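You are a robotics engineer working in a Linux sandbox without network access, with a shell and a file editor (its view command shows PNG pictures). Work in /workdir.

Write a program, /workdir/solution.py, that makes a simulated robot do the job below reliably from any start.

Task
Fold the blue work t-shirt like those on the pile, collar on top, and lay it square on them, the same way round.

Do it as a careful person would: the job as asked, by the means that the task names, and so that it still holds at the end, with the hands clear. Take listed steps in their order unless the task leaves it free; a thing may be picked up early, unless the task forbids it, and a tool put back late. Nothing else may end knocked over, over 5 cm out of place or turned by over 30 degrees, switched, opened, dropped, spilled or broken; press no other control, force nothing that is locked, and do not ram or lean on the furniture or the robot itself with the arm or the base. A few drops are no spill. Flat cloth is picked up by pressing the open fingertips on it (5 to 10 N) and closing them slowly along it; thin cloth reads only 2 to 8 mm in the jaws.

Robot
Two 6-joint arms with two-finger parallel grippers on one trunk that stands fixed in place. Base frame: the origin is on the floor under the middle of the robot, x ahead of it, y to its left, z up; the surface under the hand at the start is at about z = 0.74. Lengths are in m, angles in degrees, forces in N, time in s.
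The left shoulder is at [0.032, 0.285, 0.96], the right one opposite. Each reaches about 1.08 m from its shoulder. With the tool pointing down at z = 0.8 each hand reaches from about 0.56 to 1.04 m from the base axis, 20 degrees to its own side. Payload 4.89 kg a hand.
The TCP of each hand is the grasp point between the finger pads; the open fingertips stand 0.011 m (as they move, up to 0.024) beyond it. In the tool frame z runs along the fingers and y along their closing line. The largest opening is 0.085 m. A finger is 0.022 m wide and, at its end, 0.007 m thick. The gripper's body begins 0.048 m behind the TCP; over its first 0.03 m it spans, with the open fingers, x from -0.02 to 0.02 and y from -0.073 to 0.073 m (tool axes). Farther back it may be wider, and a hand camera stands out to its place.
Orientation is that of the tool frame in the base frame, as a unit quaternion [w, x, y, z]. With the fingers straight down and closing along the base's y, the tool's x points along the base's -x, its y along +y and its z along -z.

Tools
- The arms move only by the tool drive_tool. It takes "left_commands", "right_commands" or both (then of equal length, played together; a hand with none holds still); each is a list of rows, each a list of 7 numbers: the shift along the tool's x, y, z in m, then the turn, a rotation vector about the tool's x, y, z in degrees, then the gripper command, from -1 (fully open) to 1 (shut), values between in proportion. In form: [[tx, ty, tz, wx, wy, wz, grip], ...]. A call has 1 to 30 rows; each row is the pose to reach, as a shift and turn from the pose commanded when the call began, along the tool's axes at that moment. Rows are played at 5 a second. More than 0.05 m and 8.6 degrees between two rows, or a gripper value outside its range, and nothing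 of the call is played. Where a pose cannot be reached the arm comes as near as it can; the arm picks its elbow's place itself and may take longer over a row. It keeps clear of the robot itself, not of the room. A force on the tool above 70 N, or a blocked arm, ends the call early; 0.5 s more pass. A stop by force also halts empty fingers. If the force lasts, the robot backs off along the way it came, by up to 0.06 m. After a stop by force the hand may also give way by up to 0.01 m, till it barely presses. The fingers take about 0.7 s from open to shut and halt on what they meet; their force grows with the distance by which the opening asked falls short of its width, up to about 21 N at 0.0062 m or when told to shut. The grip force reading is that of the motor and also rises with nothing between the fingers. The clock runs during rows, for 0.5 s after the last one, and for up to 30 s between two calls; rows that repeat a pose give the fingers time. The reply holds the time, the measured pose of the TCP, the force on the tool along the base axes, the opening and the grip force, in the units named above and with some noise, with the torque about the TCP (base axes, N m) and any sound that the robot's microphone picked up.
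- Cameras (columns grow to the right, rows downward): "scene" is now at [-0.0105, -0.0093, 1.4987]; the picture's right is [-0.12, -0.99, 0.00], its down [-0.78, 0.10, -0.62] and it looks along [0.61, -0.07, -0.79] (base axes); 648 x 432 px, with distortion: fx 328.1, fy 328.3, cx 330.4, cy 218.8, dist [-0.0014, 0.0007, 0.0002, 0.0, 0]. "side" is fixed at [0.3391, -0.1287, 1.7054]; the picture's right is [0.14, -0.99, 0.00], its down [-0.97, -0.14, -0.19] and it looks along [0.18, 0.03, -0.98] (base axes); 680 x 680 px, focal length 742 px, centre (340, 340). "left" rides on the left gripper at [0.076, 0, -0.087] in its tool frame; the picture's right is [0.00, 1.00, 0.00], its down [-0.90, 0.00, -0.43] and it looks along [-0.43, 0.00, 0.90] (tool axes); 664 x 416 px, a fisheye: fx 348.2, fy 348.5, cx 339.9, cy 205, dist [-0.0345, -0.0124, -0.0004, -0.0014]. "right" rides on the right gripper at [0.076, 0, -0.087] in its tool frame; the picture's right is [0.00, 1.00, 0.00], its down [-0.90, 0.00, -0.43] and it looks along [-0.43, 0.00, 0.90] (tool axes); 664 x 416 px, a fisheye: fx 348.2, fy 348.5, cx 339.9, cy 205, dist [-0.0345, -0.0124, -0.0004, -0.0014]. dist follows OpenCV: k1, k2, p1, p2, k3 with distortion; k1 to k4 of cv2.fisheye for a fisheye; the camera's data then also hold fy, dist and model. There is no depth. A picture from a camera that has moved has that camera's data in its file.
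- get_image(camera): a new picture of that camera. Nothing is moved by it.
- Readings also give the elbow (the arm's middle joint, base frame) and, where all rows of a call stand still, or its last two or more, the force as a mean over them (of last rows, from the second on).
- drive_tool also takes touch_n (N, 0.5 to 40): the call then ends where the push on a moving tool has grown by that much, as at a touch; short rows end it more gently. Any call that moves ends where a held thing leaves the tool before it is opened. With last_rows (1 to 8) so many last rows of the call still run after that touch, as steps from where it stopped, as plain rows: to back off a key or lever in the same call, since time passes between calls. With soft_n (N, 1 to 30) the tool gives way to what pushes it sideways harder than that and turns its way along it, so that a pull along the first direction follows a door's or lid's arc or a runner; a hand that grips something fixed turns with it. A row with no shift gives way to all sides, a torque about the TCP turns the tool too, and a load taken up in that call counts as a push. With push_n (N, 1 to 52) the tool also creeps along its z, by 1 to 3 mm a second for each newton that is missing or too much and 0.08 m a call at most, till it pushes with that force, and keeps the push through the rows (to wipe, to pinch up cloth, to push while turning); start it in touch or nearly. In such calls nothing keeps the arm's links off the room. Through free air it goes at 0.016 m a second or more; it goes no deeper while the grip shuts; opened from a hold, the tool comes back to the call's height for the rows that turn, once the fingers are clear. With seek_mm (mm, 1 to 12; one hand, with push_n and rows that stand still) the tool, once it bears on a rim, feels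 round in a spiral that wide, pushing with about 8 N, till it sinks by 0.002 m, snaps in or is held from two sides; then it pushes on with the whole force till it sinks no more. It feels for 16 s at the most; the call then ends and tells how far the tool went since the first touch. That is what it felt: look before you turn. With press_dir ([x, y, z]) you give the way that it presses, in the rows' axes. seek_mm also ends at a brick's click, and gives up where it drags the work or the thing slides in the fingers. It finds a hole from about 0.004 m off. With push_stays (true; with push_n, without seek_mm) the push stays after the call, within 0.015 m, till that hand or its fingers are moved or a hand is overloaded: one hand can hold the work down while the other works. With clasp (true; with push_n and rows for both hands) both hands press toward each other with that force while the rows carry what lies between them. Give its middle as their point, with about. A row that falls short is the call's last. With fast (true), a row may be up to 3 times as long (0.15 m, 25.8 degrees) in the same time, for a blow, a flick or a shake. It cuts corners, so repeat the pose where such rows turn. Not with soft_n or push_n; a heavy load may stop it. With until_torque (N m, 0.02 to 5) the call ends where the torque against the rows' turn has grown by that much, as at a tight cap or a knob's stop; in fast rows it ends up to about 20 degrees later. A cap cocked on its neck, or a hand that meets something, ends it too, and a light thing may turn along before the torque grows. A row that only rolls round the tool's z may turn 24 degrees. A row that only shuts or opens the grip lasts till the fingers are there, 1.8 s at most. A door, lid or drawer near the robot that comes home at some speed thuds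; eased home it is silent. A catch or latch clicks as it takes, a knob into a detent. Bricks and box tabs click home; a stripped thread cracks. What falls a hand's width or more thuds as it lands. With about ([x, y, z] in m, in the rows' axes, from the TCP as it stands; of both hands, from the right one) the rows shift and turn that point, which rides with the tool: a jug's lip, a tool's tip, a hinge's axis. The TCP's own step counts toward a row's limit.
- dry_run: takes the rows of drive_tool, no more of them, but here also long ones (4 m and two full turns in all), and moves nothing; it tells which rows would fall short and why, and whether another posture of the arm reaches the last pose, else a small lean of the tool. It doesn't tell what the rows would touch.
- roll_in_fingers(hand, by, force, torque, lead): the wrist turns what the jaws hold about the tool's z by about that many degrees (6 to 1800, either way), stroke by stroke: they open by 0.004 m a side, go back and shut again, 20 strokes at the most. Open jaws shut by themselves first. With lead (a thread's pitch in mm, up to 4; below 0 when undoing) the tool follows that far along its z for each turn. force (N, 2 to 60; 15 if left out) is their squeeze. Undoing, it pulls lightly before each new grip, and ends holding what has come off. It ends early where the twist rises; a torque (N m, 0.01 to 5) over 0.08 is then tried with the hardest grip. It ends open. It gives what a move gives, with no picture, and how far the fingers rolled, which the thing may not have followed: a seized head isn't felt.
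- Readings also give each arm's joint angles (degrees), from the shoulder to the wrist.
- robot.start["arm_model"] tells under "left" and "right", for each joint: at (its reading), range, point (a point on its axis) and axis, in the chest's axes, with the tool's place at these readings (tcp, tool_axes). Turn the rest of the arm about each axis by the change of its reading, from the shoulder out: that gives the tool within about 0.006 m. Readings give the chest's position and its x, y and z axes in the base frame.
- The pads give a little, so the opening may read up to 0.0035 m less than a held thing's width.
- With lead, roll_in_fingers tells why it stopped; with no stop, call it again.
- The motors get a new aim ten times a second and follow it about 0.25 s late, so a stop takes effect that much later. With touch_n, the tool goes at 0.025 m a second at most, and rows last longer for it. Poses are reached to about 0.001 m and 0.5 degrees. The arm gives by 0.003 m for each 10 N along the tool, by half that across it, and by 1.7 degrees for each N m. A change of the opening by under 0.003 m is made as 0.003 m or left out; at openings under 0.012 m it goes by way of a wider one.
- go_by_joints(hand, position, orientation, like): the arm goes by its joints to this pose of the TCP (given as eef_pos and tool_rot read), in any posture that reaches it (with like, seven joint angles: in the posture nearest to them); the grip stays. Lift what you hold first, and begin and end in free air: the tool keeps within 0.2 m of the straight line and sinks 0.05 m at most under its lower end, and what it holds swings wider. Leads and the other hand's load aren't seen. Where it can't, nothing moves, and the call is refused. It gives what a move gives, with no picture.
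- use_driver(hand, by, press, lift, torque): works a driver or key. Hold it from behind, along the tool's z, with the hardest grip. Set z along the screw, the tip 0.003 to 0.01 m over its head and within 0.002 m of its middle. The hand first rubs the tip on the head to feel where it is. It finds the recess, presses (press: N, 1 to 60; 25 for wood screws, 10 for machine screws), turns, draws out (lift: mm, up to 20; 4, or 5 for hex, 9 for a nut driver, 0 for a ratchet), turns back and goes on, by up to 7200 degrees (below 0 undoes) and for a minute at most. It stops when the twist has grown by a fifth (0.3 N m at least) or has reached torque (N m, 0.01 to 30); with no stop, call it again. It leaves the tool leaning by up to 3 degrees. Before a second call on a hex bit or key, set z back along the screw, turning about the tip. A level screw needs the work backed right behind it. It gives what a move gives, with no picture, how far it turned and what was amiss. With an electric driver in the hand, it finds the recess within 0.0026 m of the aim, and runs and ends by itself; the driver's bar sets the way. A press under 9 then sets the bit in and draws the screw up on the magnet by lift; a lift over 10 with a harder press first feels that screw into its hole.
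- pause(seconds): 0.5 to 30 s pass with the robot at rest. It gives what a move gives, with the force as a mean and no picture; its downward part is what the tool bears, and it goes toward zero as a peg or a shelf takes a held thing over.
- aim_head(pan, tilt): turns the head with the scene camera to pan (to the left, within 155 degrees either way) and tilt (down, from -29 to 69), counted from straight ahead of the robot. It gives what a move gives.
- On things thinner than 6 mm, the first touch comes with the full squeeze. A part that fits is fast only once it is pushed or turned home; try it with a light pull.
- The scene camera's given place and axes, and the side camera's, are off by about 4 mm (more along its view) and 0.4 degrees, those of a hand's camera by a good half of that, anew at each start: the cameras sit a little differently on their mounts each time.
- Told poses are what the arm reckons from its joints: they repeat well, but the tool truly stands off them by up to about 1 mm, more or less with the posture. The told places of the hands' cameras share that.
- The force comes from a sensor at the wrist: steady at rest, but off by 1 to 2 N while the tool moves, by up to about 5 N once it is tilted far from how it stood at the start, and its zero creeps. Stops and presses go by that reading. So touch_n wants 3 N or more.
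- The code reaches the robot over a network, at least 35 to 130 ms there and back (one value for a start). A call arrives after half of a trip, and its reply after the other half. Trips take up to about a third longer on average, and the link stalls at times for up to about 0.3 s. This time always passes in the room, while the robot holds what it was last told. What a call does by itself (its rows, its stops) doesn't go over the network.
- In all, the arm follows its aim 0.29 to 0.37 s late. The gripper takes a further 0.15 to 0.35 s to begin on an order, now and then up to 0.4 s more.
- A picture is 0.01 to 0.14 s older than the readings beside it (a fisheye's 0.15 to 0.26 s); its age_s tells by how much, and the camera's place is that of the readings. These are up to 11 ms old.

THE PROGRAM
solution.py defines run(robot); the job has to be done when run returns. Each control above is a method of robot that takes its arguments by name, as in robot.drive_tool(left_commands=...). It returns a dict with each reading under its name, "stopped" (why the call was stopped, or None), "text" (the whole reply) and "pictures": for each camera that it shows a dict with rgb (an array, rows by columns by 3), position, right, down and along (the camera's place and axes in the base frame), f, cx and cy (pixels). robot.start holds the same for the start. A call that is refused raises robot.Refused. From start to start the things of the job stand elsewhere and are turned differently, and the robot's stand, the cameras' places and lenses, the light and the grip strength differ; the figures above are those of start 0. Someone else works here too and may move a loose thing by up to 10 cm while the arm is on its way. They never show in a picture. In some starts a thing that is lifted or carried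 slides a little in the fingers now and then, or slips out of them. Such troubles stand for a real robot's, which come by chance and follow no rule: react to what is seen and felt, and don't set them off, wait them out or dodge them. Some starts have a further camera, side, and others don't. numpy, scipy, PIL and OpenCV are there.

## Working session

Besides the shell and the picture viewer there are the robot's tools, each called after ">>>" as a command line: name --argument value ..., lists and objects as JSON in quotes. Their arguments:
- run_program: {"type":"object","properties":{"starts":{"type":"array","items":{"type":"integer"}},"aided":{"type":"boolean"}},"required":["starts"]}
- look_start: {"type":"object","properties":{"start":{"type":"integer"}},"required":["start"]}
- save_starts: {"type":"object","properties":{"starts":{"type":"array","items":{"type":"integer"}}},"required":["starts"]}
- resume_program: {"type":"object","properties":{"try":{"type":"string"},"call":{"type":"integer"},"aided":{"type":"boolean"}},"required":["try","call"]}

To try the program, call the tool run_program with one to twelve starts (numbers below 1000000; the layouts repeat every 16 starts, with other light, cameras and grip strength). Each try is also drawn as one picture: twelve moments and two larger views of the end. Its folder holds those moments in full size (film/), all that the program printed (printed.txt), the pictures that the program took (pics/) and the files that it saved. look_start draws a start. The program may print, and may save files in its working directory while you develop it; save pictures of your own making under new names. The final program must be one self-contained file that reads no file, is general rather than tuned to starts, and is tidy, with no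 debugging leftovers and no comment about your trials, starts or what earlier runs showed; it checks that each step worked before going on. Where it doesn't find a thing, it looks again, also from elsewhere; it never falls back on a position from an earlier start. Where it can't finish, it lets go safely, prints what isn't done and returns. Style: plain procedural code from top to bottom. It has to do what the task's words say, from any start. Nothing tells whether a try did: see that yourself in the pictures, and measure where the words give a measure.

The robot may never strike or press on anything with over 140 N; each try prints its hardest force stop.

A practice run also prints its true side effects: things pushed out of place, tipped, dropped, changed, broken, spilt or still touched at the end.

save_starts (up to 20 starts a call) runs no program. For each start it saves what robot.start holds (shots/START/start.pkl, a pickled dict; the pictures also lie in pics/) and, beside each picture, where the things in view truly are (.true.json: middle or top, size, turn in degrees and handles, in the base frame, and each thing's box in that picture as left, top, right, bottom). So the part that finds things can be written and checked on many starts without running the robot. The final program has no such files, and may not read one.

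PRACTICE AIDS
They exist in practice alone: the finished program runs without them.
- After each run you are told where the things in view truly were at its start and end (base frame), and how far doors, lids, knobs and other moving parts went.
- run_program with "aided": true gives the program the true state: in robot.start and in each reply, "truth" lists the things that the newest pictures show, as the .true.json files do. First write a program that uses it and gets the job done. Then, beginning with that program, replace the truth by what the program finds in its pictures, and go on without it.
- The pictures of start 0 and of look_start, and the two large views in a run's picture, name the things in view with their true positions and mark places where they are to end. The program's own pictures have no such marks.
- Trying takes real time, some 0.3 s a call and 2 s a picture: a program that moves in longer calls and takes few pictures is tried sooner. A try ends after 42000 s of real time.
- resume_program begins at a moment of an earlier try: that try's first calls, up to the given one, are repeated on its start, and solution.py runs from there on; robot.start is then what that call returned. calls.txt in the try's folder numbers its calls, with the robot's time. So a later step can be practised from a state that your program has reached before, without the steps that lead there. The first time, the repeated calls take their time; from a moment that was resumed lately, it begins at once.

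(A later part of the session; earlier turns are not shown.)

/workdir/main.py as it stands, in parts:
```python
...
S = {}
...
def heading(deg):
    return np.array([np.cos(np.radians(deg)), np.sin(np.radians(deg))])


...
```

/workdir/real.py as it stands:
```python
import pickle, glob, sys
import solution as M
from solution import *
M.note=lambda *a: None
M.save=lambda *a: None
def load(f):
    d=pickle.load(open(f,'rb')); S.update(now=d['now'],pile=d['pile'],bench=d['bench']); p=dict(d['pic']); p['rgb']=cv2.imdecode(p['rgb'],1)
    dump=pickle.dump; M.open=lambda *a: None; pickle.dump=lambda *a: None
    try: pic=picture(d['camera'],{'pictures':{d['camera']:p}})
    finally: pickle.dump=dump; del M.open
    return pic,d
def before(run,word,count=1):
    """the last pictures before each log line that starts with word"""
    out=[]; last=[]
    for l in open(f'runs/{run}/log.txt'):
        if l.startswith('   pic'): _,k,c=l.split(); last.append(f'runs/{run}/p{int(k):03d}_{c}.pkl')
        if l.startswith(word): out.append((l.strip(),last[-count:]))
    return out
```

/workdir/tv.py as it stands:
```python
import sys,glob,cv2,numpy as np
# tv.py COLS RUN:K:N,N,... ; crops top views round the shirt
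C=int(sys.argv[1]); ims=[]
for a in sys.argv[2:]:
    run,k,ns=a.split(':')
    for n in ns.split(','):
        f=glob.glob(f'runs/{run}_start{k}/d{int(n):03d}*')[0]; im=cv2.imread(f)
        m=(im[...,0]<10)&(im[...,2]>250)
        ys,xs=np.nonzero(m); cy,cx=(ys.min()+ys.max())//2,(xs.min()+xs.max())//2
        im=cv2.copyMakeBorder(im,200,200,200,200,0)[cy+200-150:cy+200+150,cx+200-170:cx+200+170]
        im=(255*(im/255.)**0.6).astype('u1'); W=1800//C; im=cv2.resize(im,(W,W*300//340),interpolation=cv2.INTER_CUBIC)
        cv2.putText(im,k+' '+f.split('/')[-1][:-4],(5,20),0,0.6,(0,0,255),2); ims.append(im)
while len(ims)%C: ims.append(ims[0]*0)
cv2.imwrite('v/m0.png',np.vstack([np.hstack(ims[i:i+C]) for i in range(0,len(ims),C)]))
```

```bash
cd /workdir && export OMP_NUM_THREADS=1 OPENBLAS_NUM_THREADS=1 && cat > t45.py <<'EOF'
import sys,re
from real import *
run=sys.argv[1]; T=[]
nums=lambda l:[float(x) for x in re.findall(r'-?\d+\.?\d*(?:e-?\d+)?',l)]
for k in sys.argv[2:]:
    r=f'{run}_start{k}'; L=open(f'runs/{r}/log.txt').read().split('\n'); i=0
    tops=before(r,'top view')[1::2]; grips=before(r,'last grip')
    for n,l in enumerate(L):
        if l.startswith('shoulders'): v=nums(l); sh=(v[1]+v[3])/2; skew=v[1]-v[3]
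        if l.startswith('strip'): ang=nums(l)[2]
        if l.startswith('last grip'):
            g=nums(l); w=[float(x) for x in re.findall(r'w=([-\d.e]+)',[x for x in L[:n] if x.startswith('t=')][-1])]
            tg=[nums(x) for x in L[:n] if x.startswith('target')][-2:]; tr=load(grips[i][1][0])[1]['truth']
            w2=[float(x) for x in re.findall(r'w=([-\d.e]+)',[x for x in L[n:] if x.startswith('t=')][1])]
        if l.startswith('collar'):
            tv=nums(tops[i][0]); c=nums(l); d=load(tops[i][1][0])[1]; P=S['pile']; loc=lambda p:(np.array(p[:2])-P[:2])@heading(P[2])
            near=np.sort([loc(p) for p in d['truth']['corners']])[:2].mean()
            row=[sh-g[1],tr['neck'][1]-g[1],tr['neck'][1]-np.mean([p[1] for p in tr['own_corners'][:2]]),skew,tg[0][6]-tg[1][6],tr['neck'][0]-g[0]+(tr['neck'][1]-g[1])*np.tan(np.radians(ang+90)),*w2,near,tv[6],c[1],loc(d['truth']['neck']),tv[5],c[0],tv[7]/1000]
            T.append(row); print(k,i,' '.join('%6.1f'%(1000*x) for x in row)); i+=1
print('     sh-g   neck-g neck-hem skew  fskew  neckx  wl     wr     near   letter collar neck   lx     cx     lang')
T=np.array(T); print('mean',' '.join('%6.1f'%(1000*x) for x in T.mean(0))); print('sd  ',' '.join('%6.1f'%(1000*x) for x in T.std(0)))
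print(np.corrcoef(T.T)[8:].round(2))
EOF
python3 t45.py 035 81 83 84 85 86 87 88 89 91 92 93 94 2>&1 | cut -c1-200
```

```text
81 0  291.5  293.0   19.5    3.0   -4.0   15.6    6.6    6.6 -180.2  -63.0  225.0  174.4    6.0   -1.0    0.9
83 0  276.0  286.0   23.5   -2.0  -11.0   -5.5    6.0    6.0 -178.4  -84.0  177.0  150.8  -24.0  -48.0    5.6
83 1  266.5  283.0    6.0   17.0  -22.0   16.9    6.8    6.5 -173.9  -84.0  176.0  163.2  -11.0   -9.0   -3.2
84 0  300.0  306.0   49.0    8.0    3.0   -5.4    5.9    5.9 -173.9  -65.0  200.0  177.0   -6.0  -33.0    8.9
84 1  293.0  296.0   14.5   10.0    5.0    3.3    6.7    5.9 -169.1  -72.0  189.0  174.2   24.0   25.0   -5.2
85 0  296.0  299.0   20.5    4.0    7.0   -8.7    6.0    7.6 -175.0  -70.0  195.0  170.6   -6.0  -23.0    3.4
85 1  295.0  298.0   15.5   16.0    9.0   -2.2    6.7    6.5 -176.4  -87.0  179.0  164.4    3.0   -2.0    1.1
86 0  293.0  296.0   22.5   12.0   -5.0   16.7    8.1    6.9 -175.7  -74.0  192.0  168.3   12.0   -1.0    3.4
87 0  296.5  296.0   19.0   11.0  -12.0    1.4    5.9    6.7 -171.7  -50.0  217.0  184.3   -1.0   -5.0   -1.6
88 0  300.5  304.0   21.0    1.0   -1.0    2.5    6.5    6.8 -180.1  -79.0  187.0  169.5   -4.0  -10.0    2.8
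88 1  285.0  294.0   14.5    2.0    6.0  -22.2    6.1    7.6 -167.3  -57.0  224.0  174.3    3.0  -12.0    1.4
89 0  295.0  301.0   26.0   10.0    6.0    2.9    6.9    7.3 -173.8  -71.0  197.0  176.5   10.0   20.0   -2.1
89 1  294.0  298.0   37.0   12.0   -1.0    4.4    5.3    8.3 -174.8  -52.0  213.0  177.5    4.0   -5.0    2.2
91 0  300.0  300.0   18.5   24.0    1.0   -0.2    7.3    4.4 -170.2  -60.0  207.0  180.9   19.0    3.0    5.1
91 1  296.0  298.0   18.5   14.0    7.0   -6.4    6.4    5.9 -173.4  -66.0  202.0  169.5   16.0    7.0    1.1
92 0  291.5  290.0    6.0   13.0   -7.0   -0.4    6.8    6.8 -180.8  -75.0  212.0  159.9   13.0    7.0   -0.0
93 0  308.5  311.0   38.0   27.0    1.0    9.8    6.5    7.6 -178.8  -68.0  198.0  181.4   24.0    9.0    4.6
93 1  300.0  305.0   47.0    8.0   -2.0   -3.6    6.5    4.3 -173.5  -74.0  183.0  180.3    6.0   23.0  -10.8
94 0  298.5  301.0   37.5   -3.0   -7.0   -1.5    5.9    8.0 -187.3  -89.0  177.0  158.8    1.0   -4.0    2.3
94 1  292.0  297.0   28.5   -6.0   -8.0    3.5    6.6    6.6 -170.8  -64.0  202.0  183.8   -9.0  -10.0   -0.1
     sh-g   neck-g neck-hem skew  fskew  neckx  wl     wr     near   letter collar neck   lx     cx     lang
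mean  293.4  297.6   24.1    9.0   -1.7    1.1    6.5    6.6 -175.3  -70.2  197.6  172.0    4.0   -3.4    1.0
sd      8.9    6.4   11.7    8.3    7.7    9.0    0.6    1.0    4.6   10.7   15.0    8.8   11.9   17.2    4.1
[[-0.14 -0.07 -0.16  0.18  0.24 -0.27  0.1  -0.35  1.    0.56  0.31  0.56
   0.13  0.14 -0.25]
 [ 0.26  0.17  0.11  0.15  0.18 -0.13 -0.25  0.05  0.56  1.    0.86  0.76
   0.25  0.08  0.08]
 [ 0.18  0.01 -0.13  0.06  0.17 -0.13 -0.14  0.17  0.31  0.86  1.    0.52
   0.29  0.08  0.14]
 [ 0.53  0.55  0.35  0.24  0.25  0.06 -0.01 -0.15  0.56  0.76  0.52  1.
   0.38  0.39 -0.18]
 [ 0.55  0.41 -0.05  0.63  0.47  0.16  0.41 -0.1   0.13  0.25  0.29  0.38
   1.    0.81 -0.18]
 [ 0.37  0.29 -0.06  0.43  0.25  0.26  0.4  -0.16  0.14  0.08  0.08  0.39
   0.81  1.   -0.67]
 [ 0.14  0.13  0.12  0.02  0.14 -0.11 -0.13  0.28 -0.25  0.08  0.14 -0.18
  -0.18 -0.67  1.  ]]
```

```bash
cd /workdir && for k in 86 83 85 94; do awk '/^t=/{split($1,a,"="); split($3,b,"="); s[int(a[2]/75)]+=b[2]; tot+=b[2]} END{for(i=0;i<11;i++) printf "%5.1f", s[i]/75; print "  total", tot}' runs/035_start$k/log.txt; done; ls -l --time-style=full-iso runs/035_start*/film.png | awk '{print $7,$9}'; grep -h -B3 "passed its limit" runs/0[23]*/log.txt | grep -v truth | cut -c1-220; grep -A1 -h "passed its limit" runs/0[23]*/log.txt | grep "^t=" | cut -c1-200
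```

```text
 16.0 17.3 19.6 21.2 19.7 25.5 27.6 11.2 10.1 11.2  0.0  total 13468
 17.9 17.8 23.4 14.3 16.5 19.9 28.1 17.8 11.3  0.0  0.0  total 12532
 16.9 16.1 21.9 22.7 16.9 25.0 26.2  0.9  0.0  0.0  0.0  total 10995
 17.3 16.5 19.5 16.3 13.4 19.7 25.0 17.0  0.0  0.0  0.0  total 10858
00:00:00.000000000 runs/035_start81/film.png
00:00:00.000000000 runs/035_start83/film.png
00:00:00.000000000 runs/035_start84/film.png
00:00:00.000000000 runs/035_start85/film.png
00:00:00.000000000 runs/035_start86/film.png
00:00:00.000000000 runs/035_start87/film.png
00:00:00.000000000 runs/035_start88/film.png
00:00:00.000000000 runs/035_start89/film.png
00:00:00.000000000 runs/035_start91/film.png
00:00:00.000000000 runs/035_start92/film.png
00:00:00.000000000 runs/035_start93/film.png
00:00:00.000000000 runs/035_start94/film.png
target left [0.444, 0.314] [1.0, -0.008] 0.04 -> [0.447, 0.315] [0.996, -0.086]
target right [0.567, -0.198] [0.713, 0.701] 0.04 -> [0.567, -0.199] [0.671, 0.741]
t=145.6 n=5 real=13 | l [0.468 0.312 0.766] F[0.1, -0.9, 8.5] w=0.03 | r [ 0.587 -0.178  0.766] F[-0.9, -0.8, 8.7] w=0.0304
   >> stops so far: 1, the hardest at 82 N / stopped in row 5 (left hand): the force on the tool passed its limit at 82 N (the readings are from after the stop); the commanded pose is now the measured one
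--
t=420.4 n=2 real=27 | l [0.731 0.158 0.868] F[-1.4, 0.1, -0.8] w=0.004 | r [ 0.47  -0.304  0.766] F[-3.8, 1.2, 11.4] w=0.004
TROUBLE the shirt could not be opened up
t=421.9 n=1 real=16 | l [0.731 0.158 0.868] F[-1.2, 0.5, -0.5] w=0.0448 | r [ 0.47  -0.304  0.767] F[2.3, 0.4, 2.2] w=0.004
   >> stops so far: 1, the hardest at 82 N / stopped in row 1 (right hand): the force on the tool passed its limit at 82 N (the readings are from after the stop); the commanded pose is now the measured one
--
   pic 34 left
target left [0.371, 0.304] [1.0, 0.0] 0.1 -> [0.378, 0.303] [0.954, -0.3]
t=205.9 n=6 real=14 | l [0.396 0.298 0.765] F[-0.3, 0.1, 8.6] w=0.0408 | r [ 0.419 -0.399  1.051] F[-0.6, 0.3, -0.4] w=0.0447
   >> stops so far: 1, the hardest at 84 N / stopped in row 2 (left hand): the force on the tool passed its limit at 84 N (the readings are from after the stop); the commanded pose is now the measured one
--
target left [0.429, 0.574] [1.0, -0.018] 0.06 -> [0.43, 0.575] [0.995, -0.102]
target right [0.552, 0.063] [0.72, 0.694] 0.04 -> [0.552, 0.064] [0.733, 0.68]
t=486.1 n=5 real=24 | l [0.45  0.574 0.766] F[-1.3, -1.1, 12.8] w=0.0304 | r [0.572 0.084 0.766] F[-0.5, -0.3, 6.5] w=0.0304
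   >> stops so far: 1, the hardest at 75 N / stopped in row 5 (left hand): the force on the tool passed its limit at 75 N (the readings are from after the stop); the commanded pose is now the measured one
t=147.8 n=5 real=41 | l [0.483 0.313 0.767] F[0.6, -1.0, 2.1] w=0.0021 | r [ 0.602 -0.178  0.767] F[0.3, -0.9, 3.3] w=0.0036
t=422.6 n=10 real=8 | l [0.731 0.158 0.868] F[-0.9, 0.1, -0.7] w=0.0448 | r [ 0.471 -0.304  0.767] F[0.8, 0.1, 1.5] w=0.004
t=207.9 n=2 real=46 | l [0.396 0.296 0.767] F[0.9, 0.0, 5.7] w=0.0044 | r [ 0.419 -0.399  1.051] F[-0.3, -0.3, 0.1] w=0.0447
t=488.8 n=5 real=93 | l [0.465 0.572 0.766] F[-0.7, -0.7, 8.1] w=0.0023 | r [0.588 0.083 0.767] F[-0.3, 0.4, 4.2] w=0.0023
```

```bash
cd /workdir && awk '/^t=24[4-9]/{p=1} /^t=35/{p=0} p' runs/035_start88/log.txt | grep -v "truth\|pic" | cut -c1-210; echo; awk '/^t=154/{p=1} /^t=20/{p=0} p' runs/035_start92/log.txt | grep -v "truth\|pic" | cut -c1-210
```

```text
t=245.5 n=8 real=2 | l [0.421 0.62  1.049] F[0.3, 0.4, -0.3] w=0.0446 | r [ 0.513 -0.213  0.94 ] F[0.3, -0.8, -0.1] w=0.085
collar [-0.01, 0.187] 0.65643483
verdict [0.56, 1.04, 0.7, 0.6, 0.366, 0.564] the shirt is too wide
TROUBLE once more
t=247.1 n=4 real=1 | l [0.42 0.62 1.05] F[0.5, 0.7, 0.1] w=0.0446 | r [ 0.418 -0.399  1.05 ] F[0.3, 0.0, -0.3] w=0.0446
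t=248.9 n=5 real=1 | l [0.42 0.62 1.05] F[0.6, 1.0, -0.3] w=0.0446 | r [ 0.414 -0.229  0.881] F[0.5, -1.2, -0.1] w=0.0446
t=250.4 n=4 real=38 | l [0.42 0.62 1.05] F[0.3, 0.6, -0.1] w=0.0446 | r [ 0.414 -0.228  0.809] F[-1.5, -2.4, 12.8] w=0.0403
t=252.1 n=2 real=94 | l [0.42 0.62 1.05] F[0.2, 0.5, -0.1] w=0.0446 | r [ 0.415 -0.229  0.81 ] F[0.2, -5.7, 19.5] w=0.0083
t=253.5 n=3 real=77 | l [0.42 0.62 1.05] F[0.1, 0.6, -0.2] w=0.0446 | r [ 0.415 -0.229  0.81 ] F[0.0, -5.9, 20.6] w=0.0083
t=260.3 n=30 real=249 | l [0.42 0.62 1.05] F[0.1, 0.4, -0.3] w=0.0446 | r [0.662 0.278 1.214] F[2.0, -0.9, -0.7] w=0.0043
t=262.6 n=8 real=80 | l [0.42 0.62 1.05] F[0.7, 0.1, -0.2] w=0.0446 | r [0.659 0.282 0.86 ] F[0.1, -1.1, 1.0] w=0.004
t=264.3 n=1 real=49 | l [0.42 0.62 1.05] F[0.5, 0.2, -0.2] w=0.0446 | r [0.659 0.282 0.86 ] F[0.5, -0.9, 0.1] w=0.0454
t=267.4 n=11 real=57 | l [0.42 0.62 1.05] F[0.2, 0.7, 0.0] w=0.0446 | r [ 0.42  -0.399  1.05 ] F[0.8, -0.7, -0.3] w=0.0454
t=268.6 n=2 real=1 | l [0.42 0.62 1.05] F[0.4, 0.5, -0.2] w=0.0446 | r [ 0.42 -0.4   1.05] F[0.5, -0.8, -0.6] w=0.0454
t=270.9 n=8 real=1 | l [0.42 0.62 1.05] F[0.6, 0.8, -0.4] w=0.0446 | r [ 0.385 -0.036  0.875] F[0.3, -1.9, 0.6] w=0.0803
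t=275.6 n=20 real=6 | l [0.42 0.62 1.05] F[0.2, 0.7, 0.0] w=0.0446 | r [ 0.404 -0.313  0.761] F[0.5, 3.6, 6.2] w=0.0842
   >> stopped in row 3 (right hand): the held thing left the tool; the commanded pose is now the measured one
t=276.6 n=5 real=1 | l [0.42 0.62 1.05] F[0.2, 0.8, 0.1] w=0.0446 | r [ 0.4   -0.277  0.808] F[0.1, -1.5, -0.1] w=0.0796
t=278.0 n=3 real=1 | l [0.42 0.62 1.05] F[0.1, 0.3, 0.3] w=0.0446 | r [ 0.398 -0.27   0.916] F[0.1, -1.6, -0.2] w=0.0796
t=280.5 n=9 real=2 | l [0.42  0.621 1.05 ] F[0.4, 0.9, -0.1] w=0.0446 | r [ 0.252 -0.49   1.14 ] F[0.5, -0.3, -0.4] w=0.0853
pile seen [0.42, -0.465, 9.966] 0.29 [([0.42, -0.467, 0.769], 11.0), ([0.437, -0.44, 0.749], 8.0)]
t=282.1 n=4 real=1 | l [0.42 0.62 1.05] F[0.4, 0.8, -0.1] w=0.0446 | r [ 0.42 -0.4   1.05] F[0.1, -0.4, -0.2] w=0.0454
t=286.4 n=10 real=2 | l [0.42 0.62 1.05] F[0.3, 0.8, 0.0] w=0.0446 | r [0.602 0.275 1.039] F[0.3, -0.7, -0.2] w=0.0853
t=289.1 n=9 real=2 | l [0.42 0.62 1.05] F[0.7, 0.8, 0.0] w=0.0446 | r [0.599 0.17  0.882] F[0.4, -0.5, 0.2] w=0.0454
target right [0.599, 0.17] [-0.031, 1.0] 0.02 -> [0.602, 0.171] [-0.063, 0.998]
t=291.0 n=5 real=47 | l [0.42 0.62 1.05] F[0.5, 0.7, -0.2] w=0.0446 | r [0.604 0.19  0.769] F[2.7, -2.9, 14.8] w=0.0418
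t=292.8 n=2 real=85 | l [0.42 0.62 1.05] F[0.4, 1.1, -0.4] w=0.0446 | r [0.603 0.19  0.771] F[7.4, -1.0, 24.0] w=0.0047
   >> stopped in row 4 (right hand): the held thing left the tool; the commanded pose is now the measured one
t=294.2 n=18 real=51 | l [0.42 0.62 1.05] F[0.4, 1.1, -0.1] w=0.0446 | r [0.601 0.19  0.864] F[0.2, -0.9, -0.7] w=0.0
t=298.1 n=16 real=28 | l [0.42 0.62 1.05] F[0.2, 0.7, -0.4] w=0.0446 | r [0.551 0.029 1.56 ] F[1.7, -1.3, 0.3] w=0.0
t=303.6 n=9 real=2 | l [0.421 0.62  1.05 ] F[0.1, 0.6, -0.1] w=0.0446 | r [0.593 0.274 1.04 ] F[0.8, -0.6, -0.2] w=0.0853
t=305.5 n=5 real=1 | l [0.421 0.62  1.05 ] F[0.1, 0.8, -0.1] w=0.0446 | r [0.531 0.248 0.882] F[0.6, -0.5, 0.5] w=0.0454
target right [0.53, 0.248] [0.942, 0.337] 0.02 -> [0.545, 0.239] [0.687, 0.727]
t=307.7 n=7 real=55 | l [0.421 0.62  1.05 ] F[0.4, 0.3, -0.1] w=0.0446 | r [0.561 0.252 0.772] F[1.6, -5.7, 18.4] w=0.0428
t=310.4 n=2 real=117 | l [0.42 0.62 1.05] F[0.3, 0.4, -0.5] w=0.0446 | r [0.554 0.256 0.766] F[-3.1, 1.9, 21.7] w=0.0227
   >> stopped in row 5 (right hand): the held thing left the tool; the commanded pose is now the measured one
t=312.0 n=15 real=46 | l [0.421 0.62  1.05 ] F[0.0, 0.7, -0.4] w=0.0446 | r [0.557 0.245 1.002] F[0.4, -0.7, 0.0] w=0.0
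t=315.5 n=14 real=29 | l [0.42 0.62 1.05] F[0.4, 0.7, -0.7] w=0.0446 | r [0.55  0.028 1.56 ] F[2.2, -1.3, 0.1] w=0.0
t=320.9 n=9 real=2 | l [0.419 0.621 1.05 ] F[0.4, 0.8, 0.0] w=0.0446 | r [0.581 0.27  1.04 ] F[0.5, -0.7, -0.3] w=0.0853
t=322.8 n=5 real=1 | l [0.42 0.62 1.05] F[0.3, 0.8, -0.2] w=0.0446 | r [0.555 0.2   0.882] F[0.4, -0.5, 0.3] w=0.0454
target right [0.554, 0.2] [0.867, 0.498] 0 -> [0.556, 0.201] [0.867, 0.498]
t=324.6 n=5 real=31 | l [0.419 0.62  1.05 ] F[0.4, 1.1, -0.4] w=0.0446 | r [0.568 0.209 0.768] F[-2.0, -0.6, 13.6] w=0.0418
t=326.4 n=2 real=60 | l [0.419 0.62  1.05 ] F[0.5, 0.9, -0.5] w=0.0446 | r [0.569 0.21  0.77 ] F[-3.3, 2.9, 22.1] w=0.0079
   >> stopped in row 4 (right hand): the held thing left the tool; the commanded pose is now the measured one
t=327.7 n=14 real=33 | l [0.42  0.621 1.05 ] F[0.6, 0.9, -0.6] w=0.0446 | r [0.57  0.199 1.003] F[-0.3, -0.8, -0.9] w=0.0
t=331.0 n=13 real=27 | l [0.42 0.62 1.05] F[0.5, 0.8, -0.6] w=0.0446 | r [0.55  0.028 1.56 ] F[1.8, -0.8, -0.4] w=0.0
t=336.4 n=9 real=2 | l [0.42 0.62 1.05] F[0.5, 0.7, -0.1] w=0.0446 | r [0.586 0.279 1.041] F[0.4, -0.5, -0.2] w=0.085
t=339.1 n=9 real=2 | l [0.42 0.62 1.05] F[0.4, 0.6, -0.2] w=0.0446 | r [0.661 0.157 0.883] F[-0.1, -0.2, 0.1] w=0.0446
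target right [0.66, 0.157] [0.01, 1.0] 0 -> [0.66, 0.192] [0.01, 1.0]
t=341.1 n=6 real=42 | l [0.42 0.62 1.05] F[0.1, 0.9, -0.2] w=0.0446 | r [0.662 0.207 0.77 ] F[-0.4, -2.7, 15.8] w=0.0425
t=342.9 n=2 real=81 | l [0.419 0.62  1.05 ] F[0.2, 0.7, -0.2] w=0.0446 | r [0.662 0.207 0.773] F[2.0, -2.6, 29.2] w=0.0072
t=347.2 n=18 real=138 | l [0.42 0.62 1.05] F[0.3, 1.0, -0.4] w=0.0446 | r [0.556 0.036 1.547] F[1.4, -1.5, -1.5] w=0.005
t=348.1 n=1 real=27 | l [0.42 0.62 1.05] F[0.5, 0.7, -0.8] w=0.0446 | r [0.55  0.028 1.56 ] F[1.9, -1.1, -1.5] w=0.005
hanging 0.492 0 0.0

t=154.1 n=7 real=30 | l [0.754 0.286 1.01 ] F[0.4, 0.0, 0.4] w=0.0853 | r [ 0.754 -0.243  1.01 ] F[-0.4, 0.5, 0.3] w=0.0853
side [0.839, 0.489, -88.807] guess [0.835, 0.476, -90.0] faults [0.553, -0.351, 0.683, 0.119, 0.56] face False 0.003
t=156.4 n=6 real=1 | l [0.508 0.29  0.882] F[0.6, -0.2, -0.1] w=0.0452 | r [ 0.62  -0.178  0.881] F[0.5, 0.5, 0.5] w=0.0452
target left [0.507, 0.29] [1.0, 0.021] 0.06 -> [0.509, 0.29] [1.0, -0.003]
target right [0.62, -0.178] [0.692, 0.722] 0.04 -> [0.621, -0.179] [0.722, 0.692]
t=158.2 n=5 real=23 | l [0.529 0.29  0.766] F[-1.2, 0.2, 9.8] w=0.0308 | r [ 0.641 -0.16   0.766] F[-1.7, 0.0, 9.0] w=0.0304
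t=160.7 n=5 real=75 | l [0.544 0.29  0.766] F[-4.0, -0.2, 21.8] w=0.0016 | r [ 0.657 -0.16   0.766] F[-1.5, 0.4, 12.1] w=0.0027
slack [-0.037, 0.036]
t=163.7 n=11 real=92 | l [0.285 0.319 0.77 ] F[0.5, -0.5, 0.9] w=0.0012 | r [ 0.421 -0.171  0.773] F[0.6, 0.4, 0.2] w=0.0027
TROUBLE the cloth was lost on the way
t=165.2 n=1 real=40 | l [0.285 0.319 0.77 ] F[0.0, -0.2, 1.2] w=0.0448 | r [ 0.421 -0.171  0.772] F[0.7, 0.3, -0.1] w=0.0027
t=167.9 n=10 real=70 | l [0.42 0.62 1.05] F[-1.5, -0.2, 0.1] w=0.0448 | r [ 0.421 -0.171  0.772] F[0.1, 0.9, 0.2] w=0.0027
t=174.6 n=30 real=183 | l [0.42 0.62 1.05] F[0.1, -0.3, 0.5] w=0.0448 | r [0.659 0.032 1.038] F[0.0, 2.0, -0.4] w=0.0024
t=176.3 n=4 real=58 | l [0.42 0.62 1.05] F[-0.4, -0.5, -0.1] w=0.0448 | r [0.661 0.03  0.86 ] F[0.0, 0.6, 1.1] w=0.0027
t=177.8 n=1 real=52 | l [0.42 0.62 1.05] F[-0.6, -0.5, 0.3] w=0.0448 | r [0.661 0.03  0.861] F[0.1, 0.7, 0.6] w=0.0444
t=180.2 n=8 real=68 | l [0.42 0.62 1.05] F[-0.4, -0.8, 0.8] w=0.0448 | r [ 0.419 -0.399  1.051] F[-0.5, 1.1, 0.1] w=0.0444
t=181.5 n=2 real=1 | l [0.42 0.62 1.05] F[-0.2, -0.5, 0.4] w=0.0448 | r [ 0.421 -0.401  1.05 ] F[-0.6, 1.0, 0.0] w=0.0444
t=185.2 n=8 real=1 | l [0.42  0.621 1.05 ] F[-0.2, 0.2, 0.3] w=0.0448 | r [0.616 0.062 1.039] F[-0.1, 0.7, 0.5] w=0.0853
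t=187.3 n=6 real=1 | l [0.42 0.62 1.05] F[0.0, 0.3, 0.4] w=0.0448 | r [ 0.639 -0.069  0.882] F[-0.2, 1.6, 0.0] w=0.0452
target right [0.639, -0.069] [0.661, 0.75] 0.02 ->
t=189.5 n=7 real=1 | l [0.42 0.62 1.05] F[-0.4, -0.8, 0.7] w=0.0448 | r [ 0.418 -0.399  1.05 ] F[-0.1, 0.9, 0.3] w=0.0452
t=191.9 n=8 real=1 | l [0.419 0.62  1.05 ] F[-0.2, -0.4, 0.3] w=0.0448 | r [0.617 0.061 1.038] F[0.0, 0.3, 0.2] w=0.0853
t=194.1 n=6 real=1 | l [0.42 0.62 1.05] F[-0.2, -0.3, 0.0] w=0.0448 | r [0.539 0.004 0.882] F[0.5, 0.9, 0.3] w=0.0452
target right [0.539, 0.004] [0.642, 0.767] 0 -> [0.541, 0.006] [0.642, 0.767]
t=195.9 n=5 real=31 | l [0.419 0.62  1.05 ] F[0.0, -0.6, -0.7] w=0.0448 | r [0.551 0.016 0.766] F[-1.1, -1.0, 14.5] w=0.0413
t=197.6 n=2 real=60 | l [0.419 0.62  1.05 ] F[-0.2, -0.4, -0.5] w=0.0448 | r [0.552 0.016 0.768] F[1.2, -1.9, 20.9] w=0.0068
```

```bash
cd /workdir && for k in runs/03[345]_start*; do echo -n "$k L$(( ${k##*start} % 16 )) "; awk '/^t=/{t=$1; last=$0} /^slack/{n=split(last,a,"w="); split(a[2],b," "); printf "%s wl=%s wr=%s | ", t, b[1], a[3]}' $k/log.txt; echo; done
```

```text
runs/033_start5 L5 
runs/034_start64 L0 t=427.1 wl=0.0036 wr=0.0052 | 
runs/034_start65 L1 t=408.3 wl=0.0025 wr=0.004 | 
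runs/034_start66 L2 t=214.0 wl=0.0024 wr=0.0036 | 
runs/034_start67 L3 t=154.7 wl=0.0035 wr=0.0029 | 
runs/034_start68 L4 t=162.8 wl=0.0029 wr=0.0036 | 
runs/034_start70 L6 
runs/034_start71 L7 t=189.0 wl=0.0049 wr=0.0041 | 
runs/034_start73 L9 t=203.4 wl=0.0024 wr=0.0032 | 
runs/034_start74 L10 t=408.9 wl=0.0023 wr=0.004 | 
runs/034_start75 L11 t=171.1 wl=0.0032 wr=0.0036 | 
runs/034_start76 L12 t=230.7 wl=0.0028 wr=0.0036 | 
runs/034_start79 L15 t=149.5 wl=0.0025 wr=0.0031 | t=342.5 wl=0.0028 wr=0.0031 | 
runs/035_start81 L1 t=489.7 wl=0.0023 wr=0.0023 | 
runs/035_start83 L3 t=147.4 wl=0.0031 wr=0.0031 | t=575.5 wl=0.0023 wr=0.0031 | 
runs/035_start84 L4 t=148.8 wl=0.003 wr=0.003 | t=480.7 wl=0.0022 wr=0.0048 | 
runs/035_start85 L5 t=192.8 wl=0.0036 wr=0.0032 | t=441.1 wl=0.0032 wr=0.0029 | 
runs/035_start86 L6 t=674.5 wl=0.0039 wr=0.0036 | 
runs/035_start87 L7 t=426.7 wl=0.0022 wr=0.0033 | 
runs/035_start88 L8 t=154.7 wl=0.0025 wr=0.0029 | t=560.8 wl=0.004 wr=0.004 | 
runs/035_start89 L9 t=174.9 wl=0.0026 wr=0.0033 | t=495.7 wl=0.0033 wr=0.0036 | 
runs/035_start91 L11 t=175.2 wl=0.0029 wr=0.0029 | t=488.8 wl=0.0033 wr=0.0029 | 
runs/035_start92 L12 t=160.7 wl=0.0016 wr=0.0027 | t=522.6 wl=0.0024 wr=0.0036 | 
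runs/035_start93 L13 t=240.5 wl=0.0032 wr=0.004 | t=485.0 wl=0.0025 wr=0.0029 | 
runs/035_start94 L14 t=154.3 wl=0.0032 wr=0.0032 | t=488.3 wl=0.0028 wr=0.0046 | 
```

```bash
cd /workdir && export OMP_NUM_THREADS=1 OPENBLAS_NUM_THREADS=1 && ls runs/035_start86 | grep "^d" | tr '\n' ' '; python3 tv.py 6 035:86:1,2,3,4,5,6,7,8,9,10,11,12,13,14,15,16,17,18,19,20,21,22,23,24 && cp v/m0.png v/a.png; ls runs/035_start81 | grep "^d" | tr '\n' ' ';  python3 tv.py 6 035:81:1,2,3,4,5,6,7,8,9,10,11,12,13,14,15,16,17,18 && cp v/m0.png v/b.png
```

```text
d001_tip.png d002_tip.png d003_tip.png d004_tip.png d005_hem.png d006_collar.png d007_rough.png d008_tip.png d009_tip.png d010_tip.png d011_tip.png d012_collar.png d013_tip.png d014_tip.png d015_tip.png d016_tip.png d017_tip.png d018_hem.png d019_collar.png d020_flat.png d021_tip.png d022_hem.png d023_collar.png d024_front.png d025_flat.png d026_strip.png d027_left_look.png d028_right_look.png d029_left_hem.png d030_right_hem.png d031_pile.png d032_pile.png d033_collar.png d034_head_end.png d001_tip.png d002_tip.png d003_collar.png d004_rough.png d005_tip.png d006_tip.png d007_hem.png d008_collar.png d009_rough.png d010_flat.png d011_front.png d012_rough.png d013_tip.png d014_tip.png d015_hem.png d016_collar.png d017_front.png d018_flat.png d019_strip.png d020_left_look.png d021_right_look.png d022_left_hem.png d023_right_hem.png d024_pile.png d025_pile.png d026_collar.png d027_head_end.png 
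```

View /workdir/v/a.png

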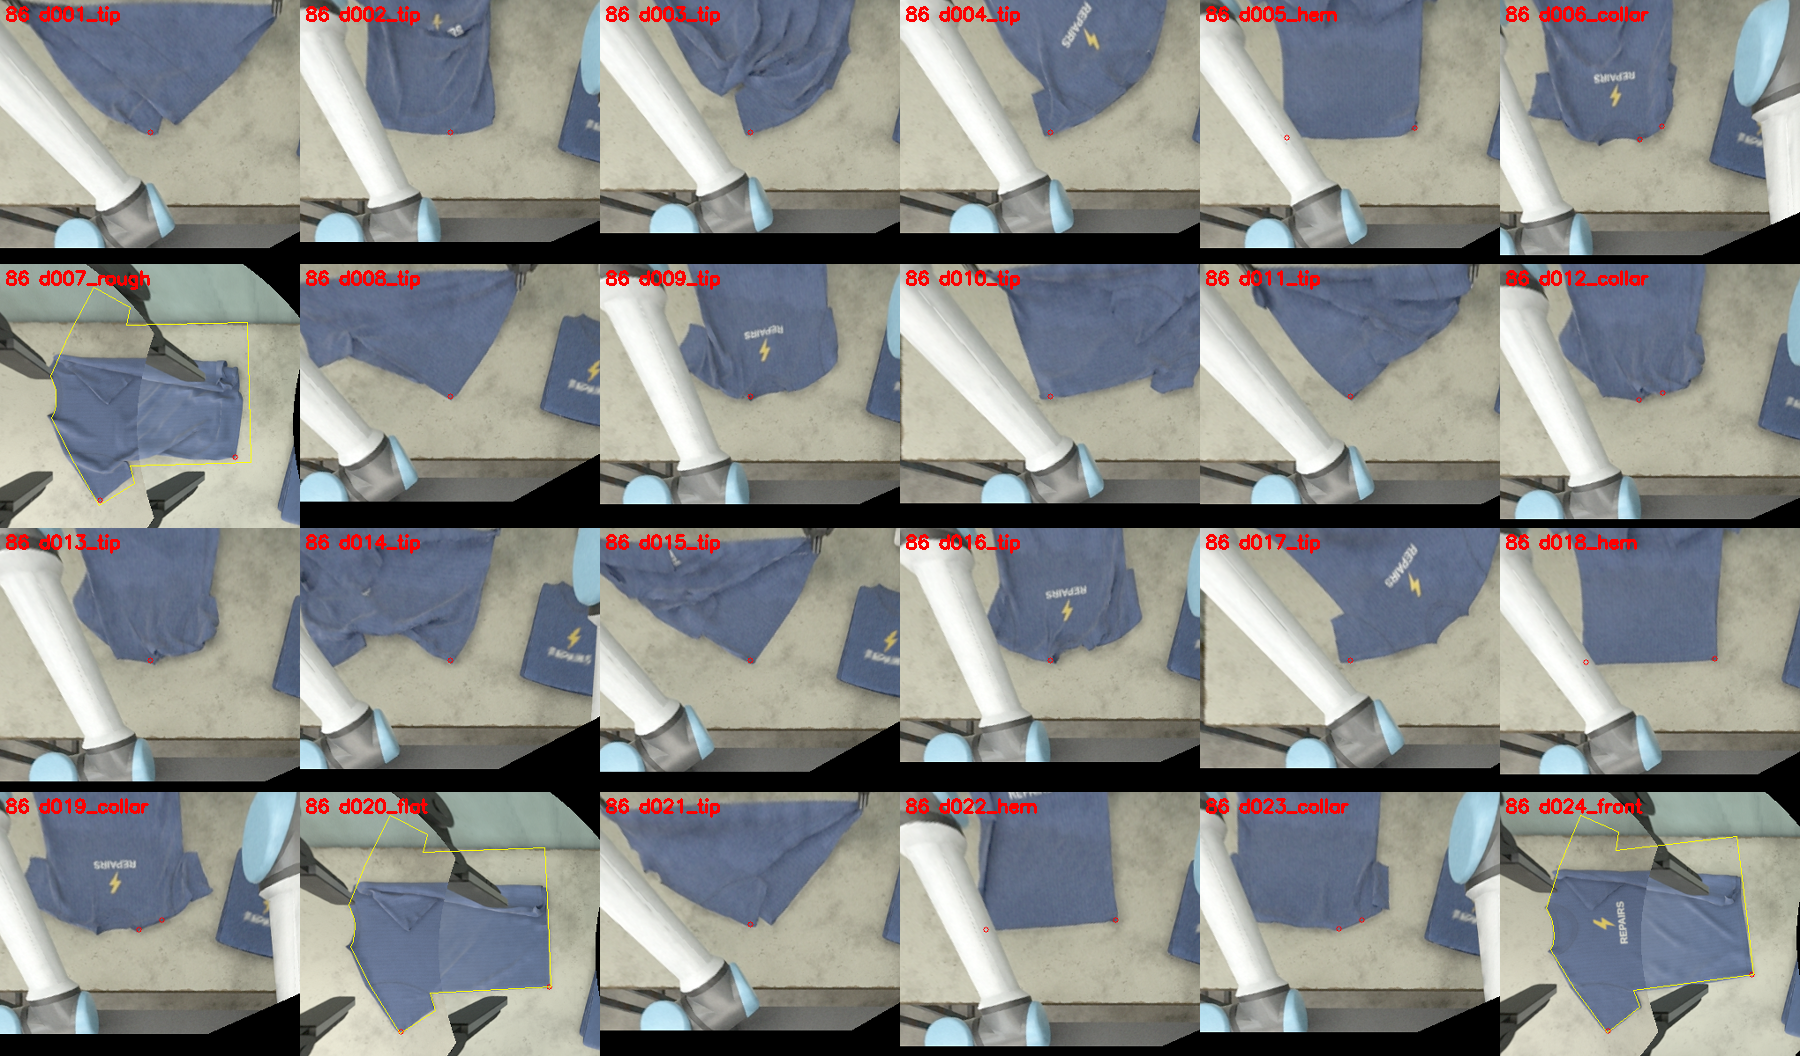

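View /workdir/v/b.png

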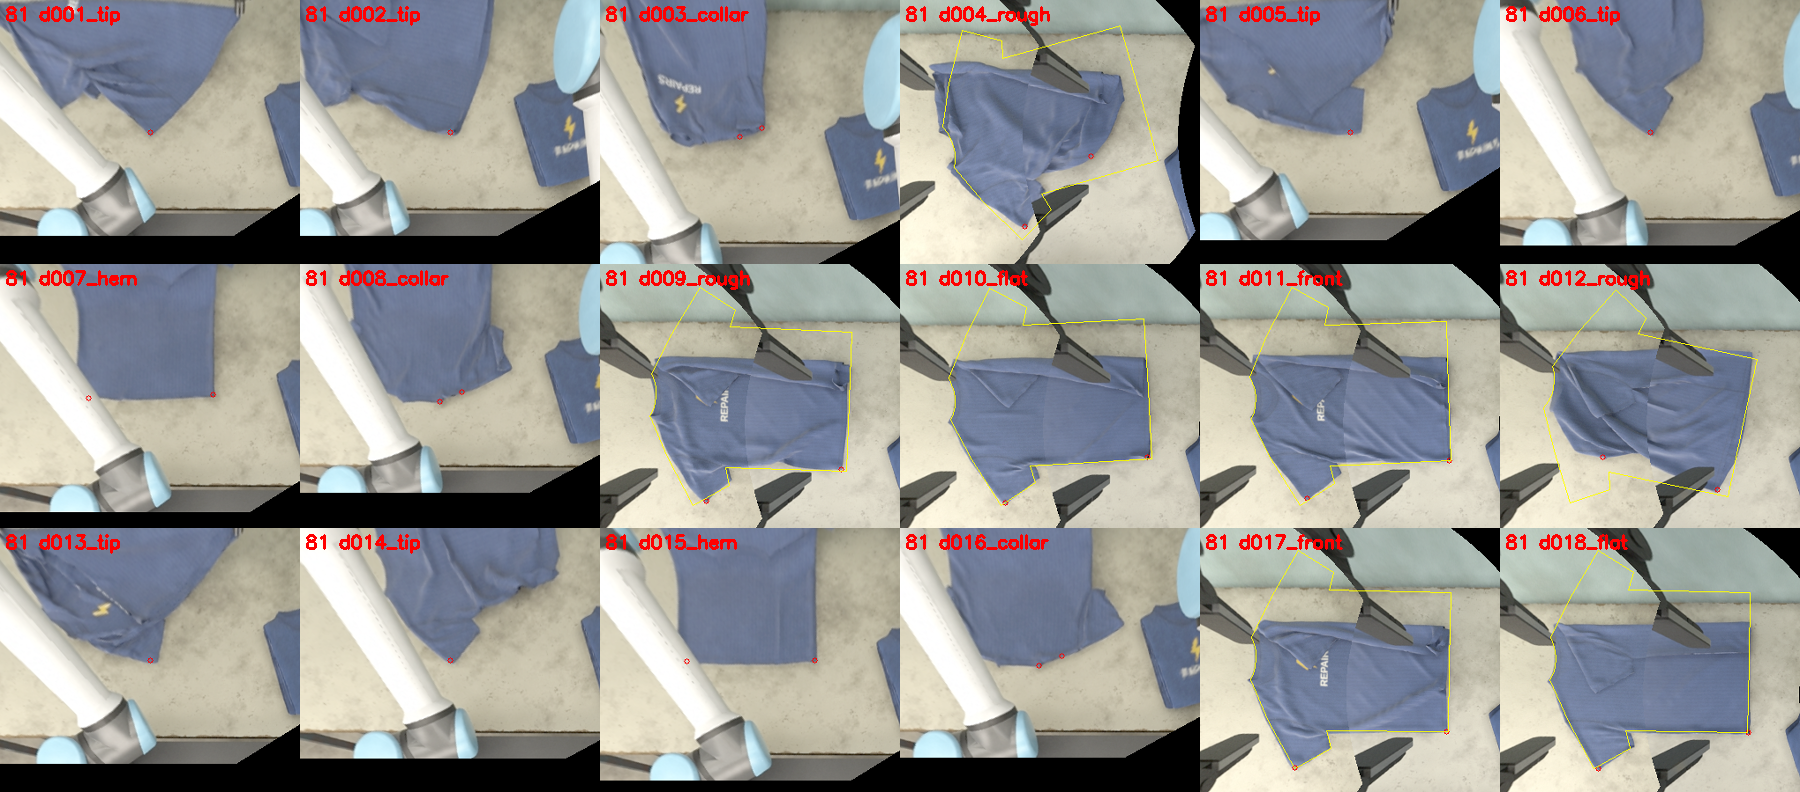

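```bash
cd /workdir && export OMP_NUM_THREADS=1 OPENBLAS_NUM_THREADS=1 && cat > t46.py <<'EOF'
from real import *
ims=[]
for r,vals in (('035_start81',('0.588 ','0.456 ')),('035_start83',('0.568 ','0.464 '))):
    for v in vals:
        l,fs=[b for b in before(r,'hanging') if b[0].startswith('hanging '+v)][0]
        pic,d=load(fs[0]); print(r,l,d['truth']['own_corners'],d['truth']['neck'],d['now']['left_eef_pos'],d['now']['right_eef_pos'],d['now']['left_grip_width'],d['now']['right_grip_width']); ims.append(pic['rgb'][...,::-1])
cv2.imwrite('v/m0.png',np.vstack([np.hstack(ims[:2]),np.hstack(ims[2:])]))
EOF
python3 t46.py; awk '/^t=30[0-9]/{p=1} /^t=326/{p=0} p' runs/035_start81/log.txt | grep -v "pic" | cut -c1-210 | head -30
```

```text
035_start81 hanging 0.588 0 0.656 [[0.487, 0.019, 1.211], [0.469, 0.098, 1.0], [0.551, 0.545, 0.957], [0.451, 0.562, 1.225]] [0.508, 0.676, 1.303] [0.4997, 0.6283, 1.4504] [0.5, -0.0276, 1.3494] 0.0031 0.002
035_start81 hanging 0.456 0 0.645 [[0.474, -0.022, 1.253], [0.513, 0.037, 0.965], [0.52, 0.574, 0.943], [0.49, 0.543, 1.21]] [0.517, 0.66, 1.315] [0.4999, 0.6227, 1.4501] [0.4999, -0.022, 1.3495] 0.0039 0.0039
035_start83 hanging 0.568 0 0.637 [[0.674, -0.19, 1.246], [0.655, -0.09, 0.957], [0.743, 0.399, 0.938], [0.641, 0.359, 1.232]] [0.693, 0.478, 1.3] [0.6781, 0.4263, 1.4498] [0.6779, -0.2108, 1.3498] 0.0031 0.0029
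035_start83 hanging 0.464 0 0.652 [[0.674, -0.198, 1.251], [0.688, -0.143, 0.976], [0.712, 0.393, 0.948], [0.673, 0.366, 1.202]] [0.702, 0.484, 1.32] [0.6783, 0.4487, 1.4499] [0.6786, -0.2033, 1.3505] 0.0031 0.0039
t=300.1 n=7 real=24 | l [0.639 0.551 1.011] F[0.0, 0.3, 0.1] w=0.0846 | r [0.638 0.019 1.011] F[0.3, 0.9, 0.1] w=0.085
   truth left [[0.533, 0.053, 0.742], [0.756, 0.067, 0.757], [0.692, 0.55, 0.751], [0.392, 0.565, 0.741]] [0.735, 0.724, 0.742] 0.72 0.772
   truth right [[0.533, 0.053, 0.742], [0.756, 0.067, 0.757], [0.692, 0.55, 0.751], [0.392, 0.565, 0.741]] [0.735, 0.724, 0.742] 0.72 0.772
side [0.724, 0.737, -88.008] guess [0.719, 0.74, -90.0] faults [0.0, -0.2, 0.451, 0.199, 0.68] face True 0.002
t=302.4 n=5 real=1 | l [0.596 0.706 0.882] F[-0.1, 0.6, 0.4] w=0.0449 | r [0.61  0.058 0.881] F[0.0, 0.9, -0.3] w=0.0452
   truth left [[0.533, 0.053, 0.742], [0.756, 0.067, 0.757], [0.692, 0.55, 0.751], [0.392, 0.565, 0.741]] [0.735, 0.724, 0.742] 0.72 0.772
   truth right [[0.533, 0.053, 0.742], [0.756, 0.067, 0.757], [0.692, 0.55, 0.751], [0.392, 0.565, 0.741]] [0.735, 0.724, 0.742] 0.72 0.772
target left [0.596, 0.706] [-0.309, -0.951] 0 -> [0.595, 0.703] [-0.309, -0.951]
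target right [0.61, 0.058] [-0.035, 0.999] 0 -> [0.61, 0.056] [-0.035, 0.999]
t=304.3 n=5 real=19 | l [0.591 0.69  0.764] F[-1.3, -1.2, 8.7] w=0.0402 | r [0.61  0.07  0.765] F[0.5, 0.6, 6.1] w=0.0406
t=307.3 n=2 real=101 | l [0.592 0.69  0.766] F[1.1, 0.0, 11.7] w=0.0035 | r [0.609 0.071 0.766] F[0.8, 1.3, 12.2] w=0.0031
t=310.8 n=14 real=84 | l [0.502 0.607 1.445] F[-0.2, -0.1, -0.1] w=0.0031 | r [ 0.5   -0.008  1.345] F[-0.4, 0.8, -1.3] w=0.002
t=312.1 n=3 real=26 | l [0.501 0.622 1.45 ] F[0.3, -1.8, -0.6] w=0.0031 | r [ 0.5   -0.022  1.35 ] F[-0.1, 2.1, -0.2] w=0.002
t=313.1 n=2 real=23 | l [0.5   0.628 1.45 ] F[0.4, -2.9, -0.9] w=0.0031 | r [ 0.5   -0.028  1.349] F[-0.2, 2.9, -0.1] w=0.002
   truth scene [[0.487, 0.019, 1.211], [0.469, 0.098, 1.0], [0.551, 0.545, 0.957], [0.451, 0.562, 1.225]] [0.508, 0.676, 1.303] 0.17 1.443
hanging 0.588 0 0.656
t=317.7 n=19 real=90 | l [0.884 0.707 0.805] F[-0.5, -1.8, 1.2] w=0.0031 | r [0.883 0.045 0.806] F[0.1, 2.0, 1.7] w=0.002
t=318.8 n=2 real=20 | l [0.899 0.7   0.776] F[-0.3, 0.0, 1.2] w=0.0035 | r [0.895 0.054 0.774] F[0.5, 0.7, 1.2] w=0.002
t=320.9 n=1 real=25 | l [0.899 0.7   0.775] F[0.0, -0.3, 0.8] w=0.0456 | r [0.895 0.054 0.774] F[-0.2, 0.6, 0.5] w=0.0452
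t=323.1 n=7 real=4 | l [0.685 0.551 1.01 ] F[0.1, 0.3, 0.7] w=0.085 | r [0.684 0.02  1.008] F[-0.2, 0.7, 0.6] w=0.085
   truth left [[0.78, 0.083, 0.744], [0.561, 0.112, 0.742], [0.583, 0.569, 0.741], [0.709, 0.6, 0.771]] [0.783, 0.737, 0.749] 0.71 0.782
   truth right [[0.78, 0.083, 0.744], [0.561, 0.112, 0.742], [0.583, 0.569, 0.741], [0.709, 0.6, 0.771]] [0.783, 0.737, 0.749] 0.71 0.782
side [0.801, 0.756, -101.978] guess [0.765, 0.74, -90.0] faults [0.452, -1.045, 2.558, -1.198, 5.0] face False 0.003
```

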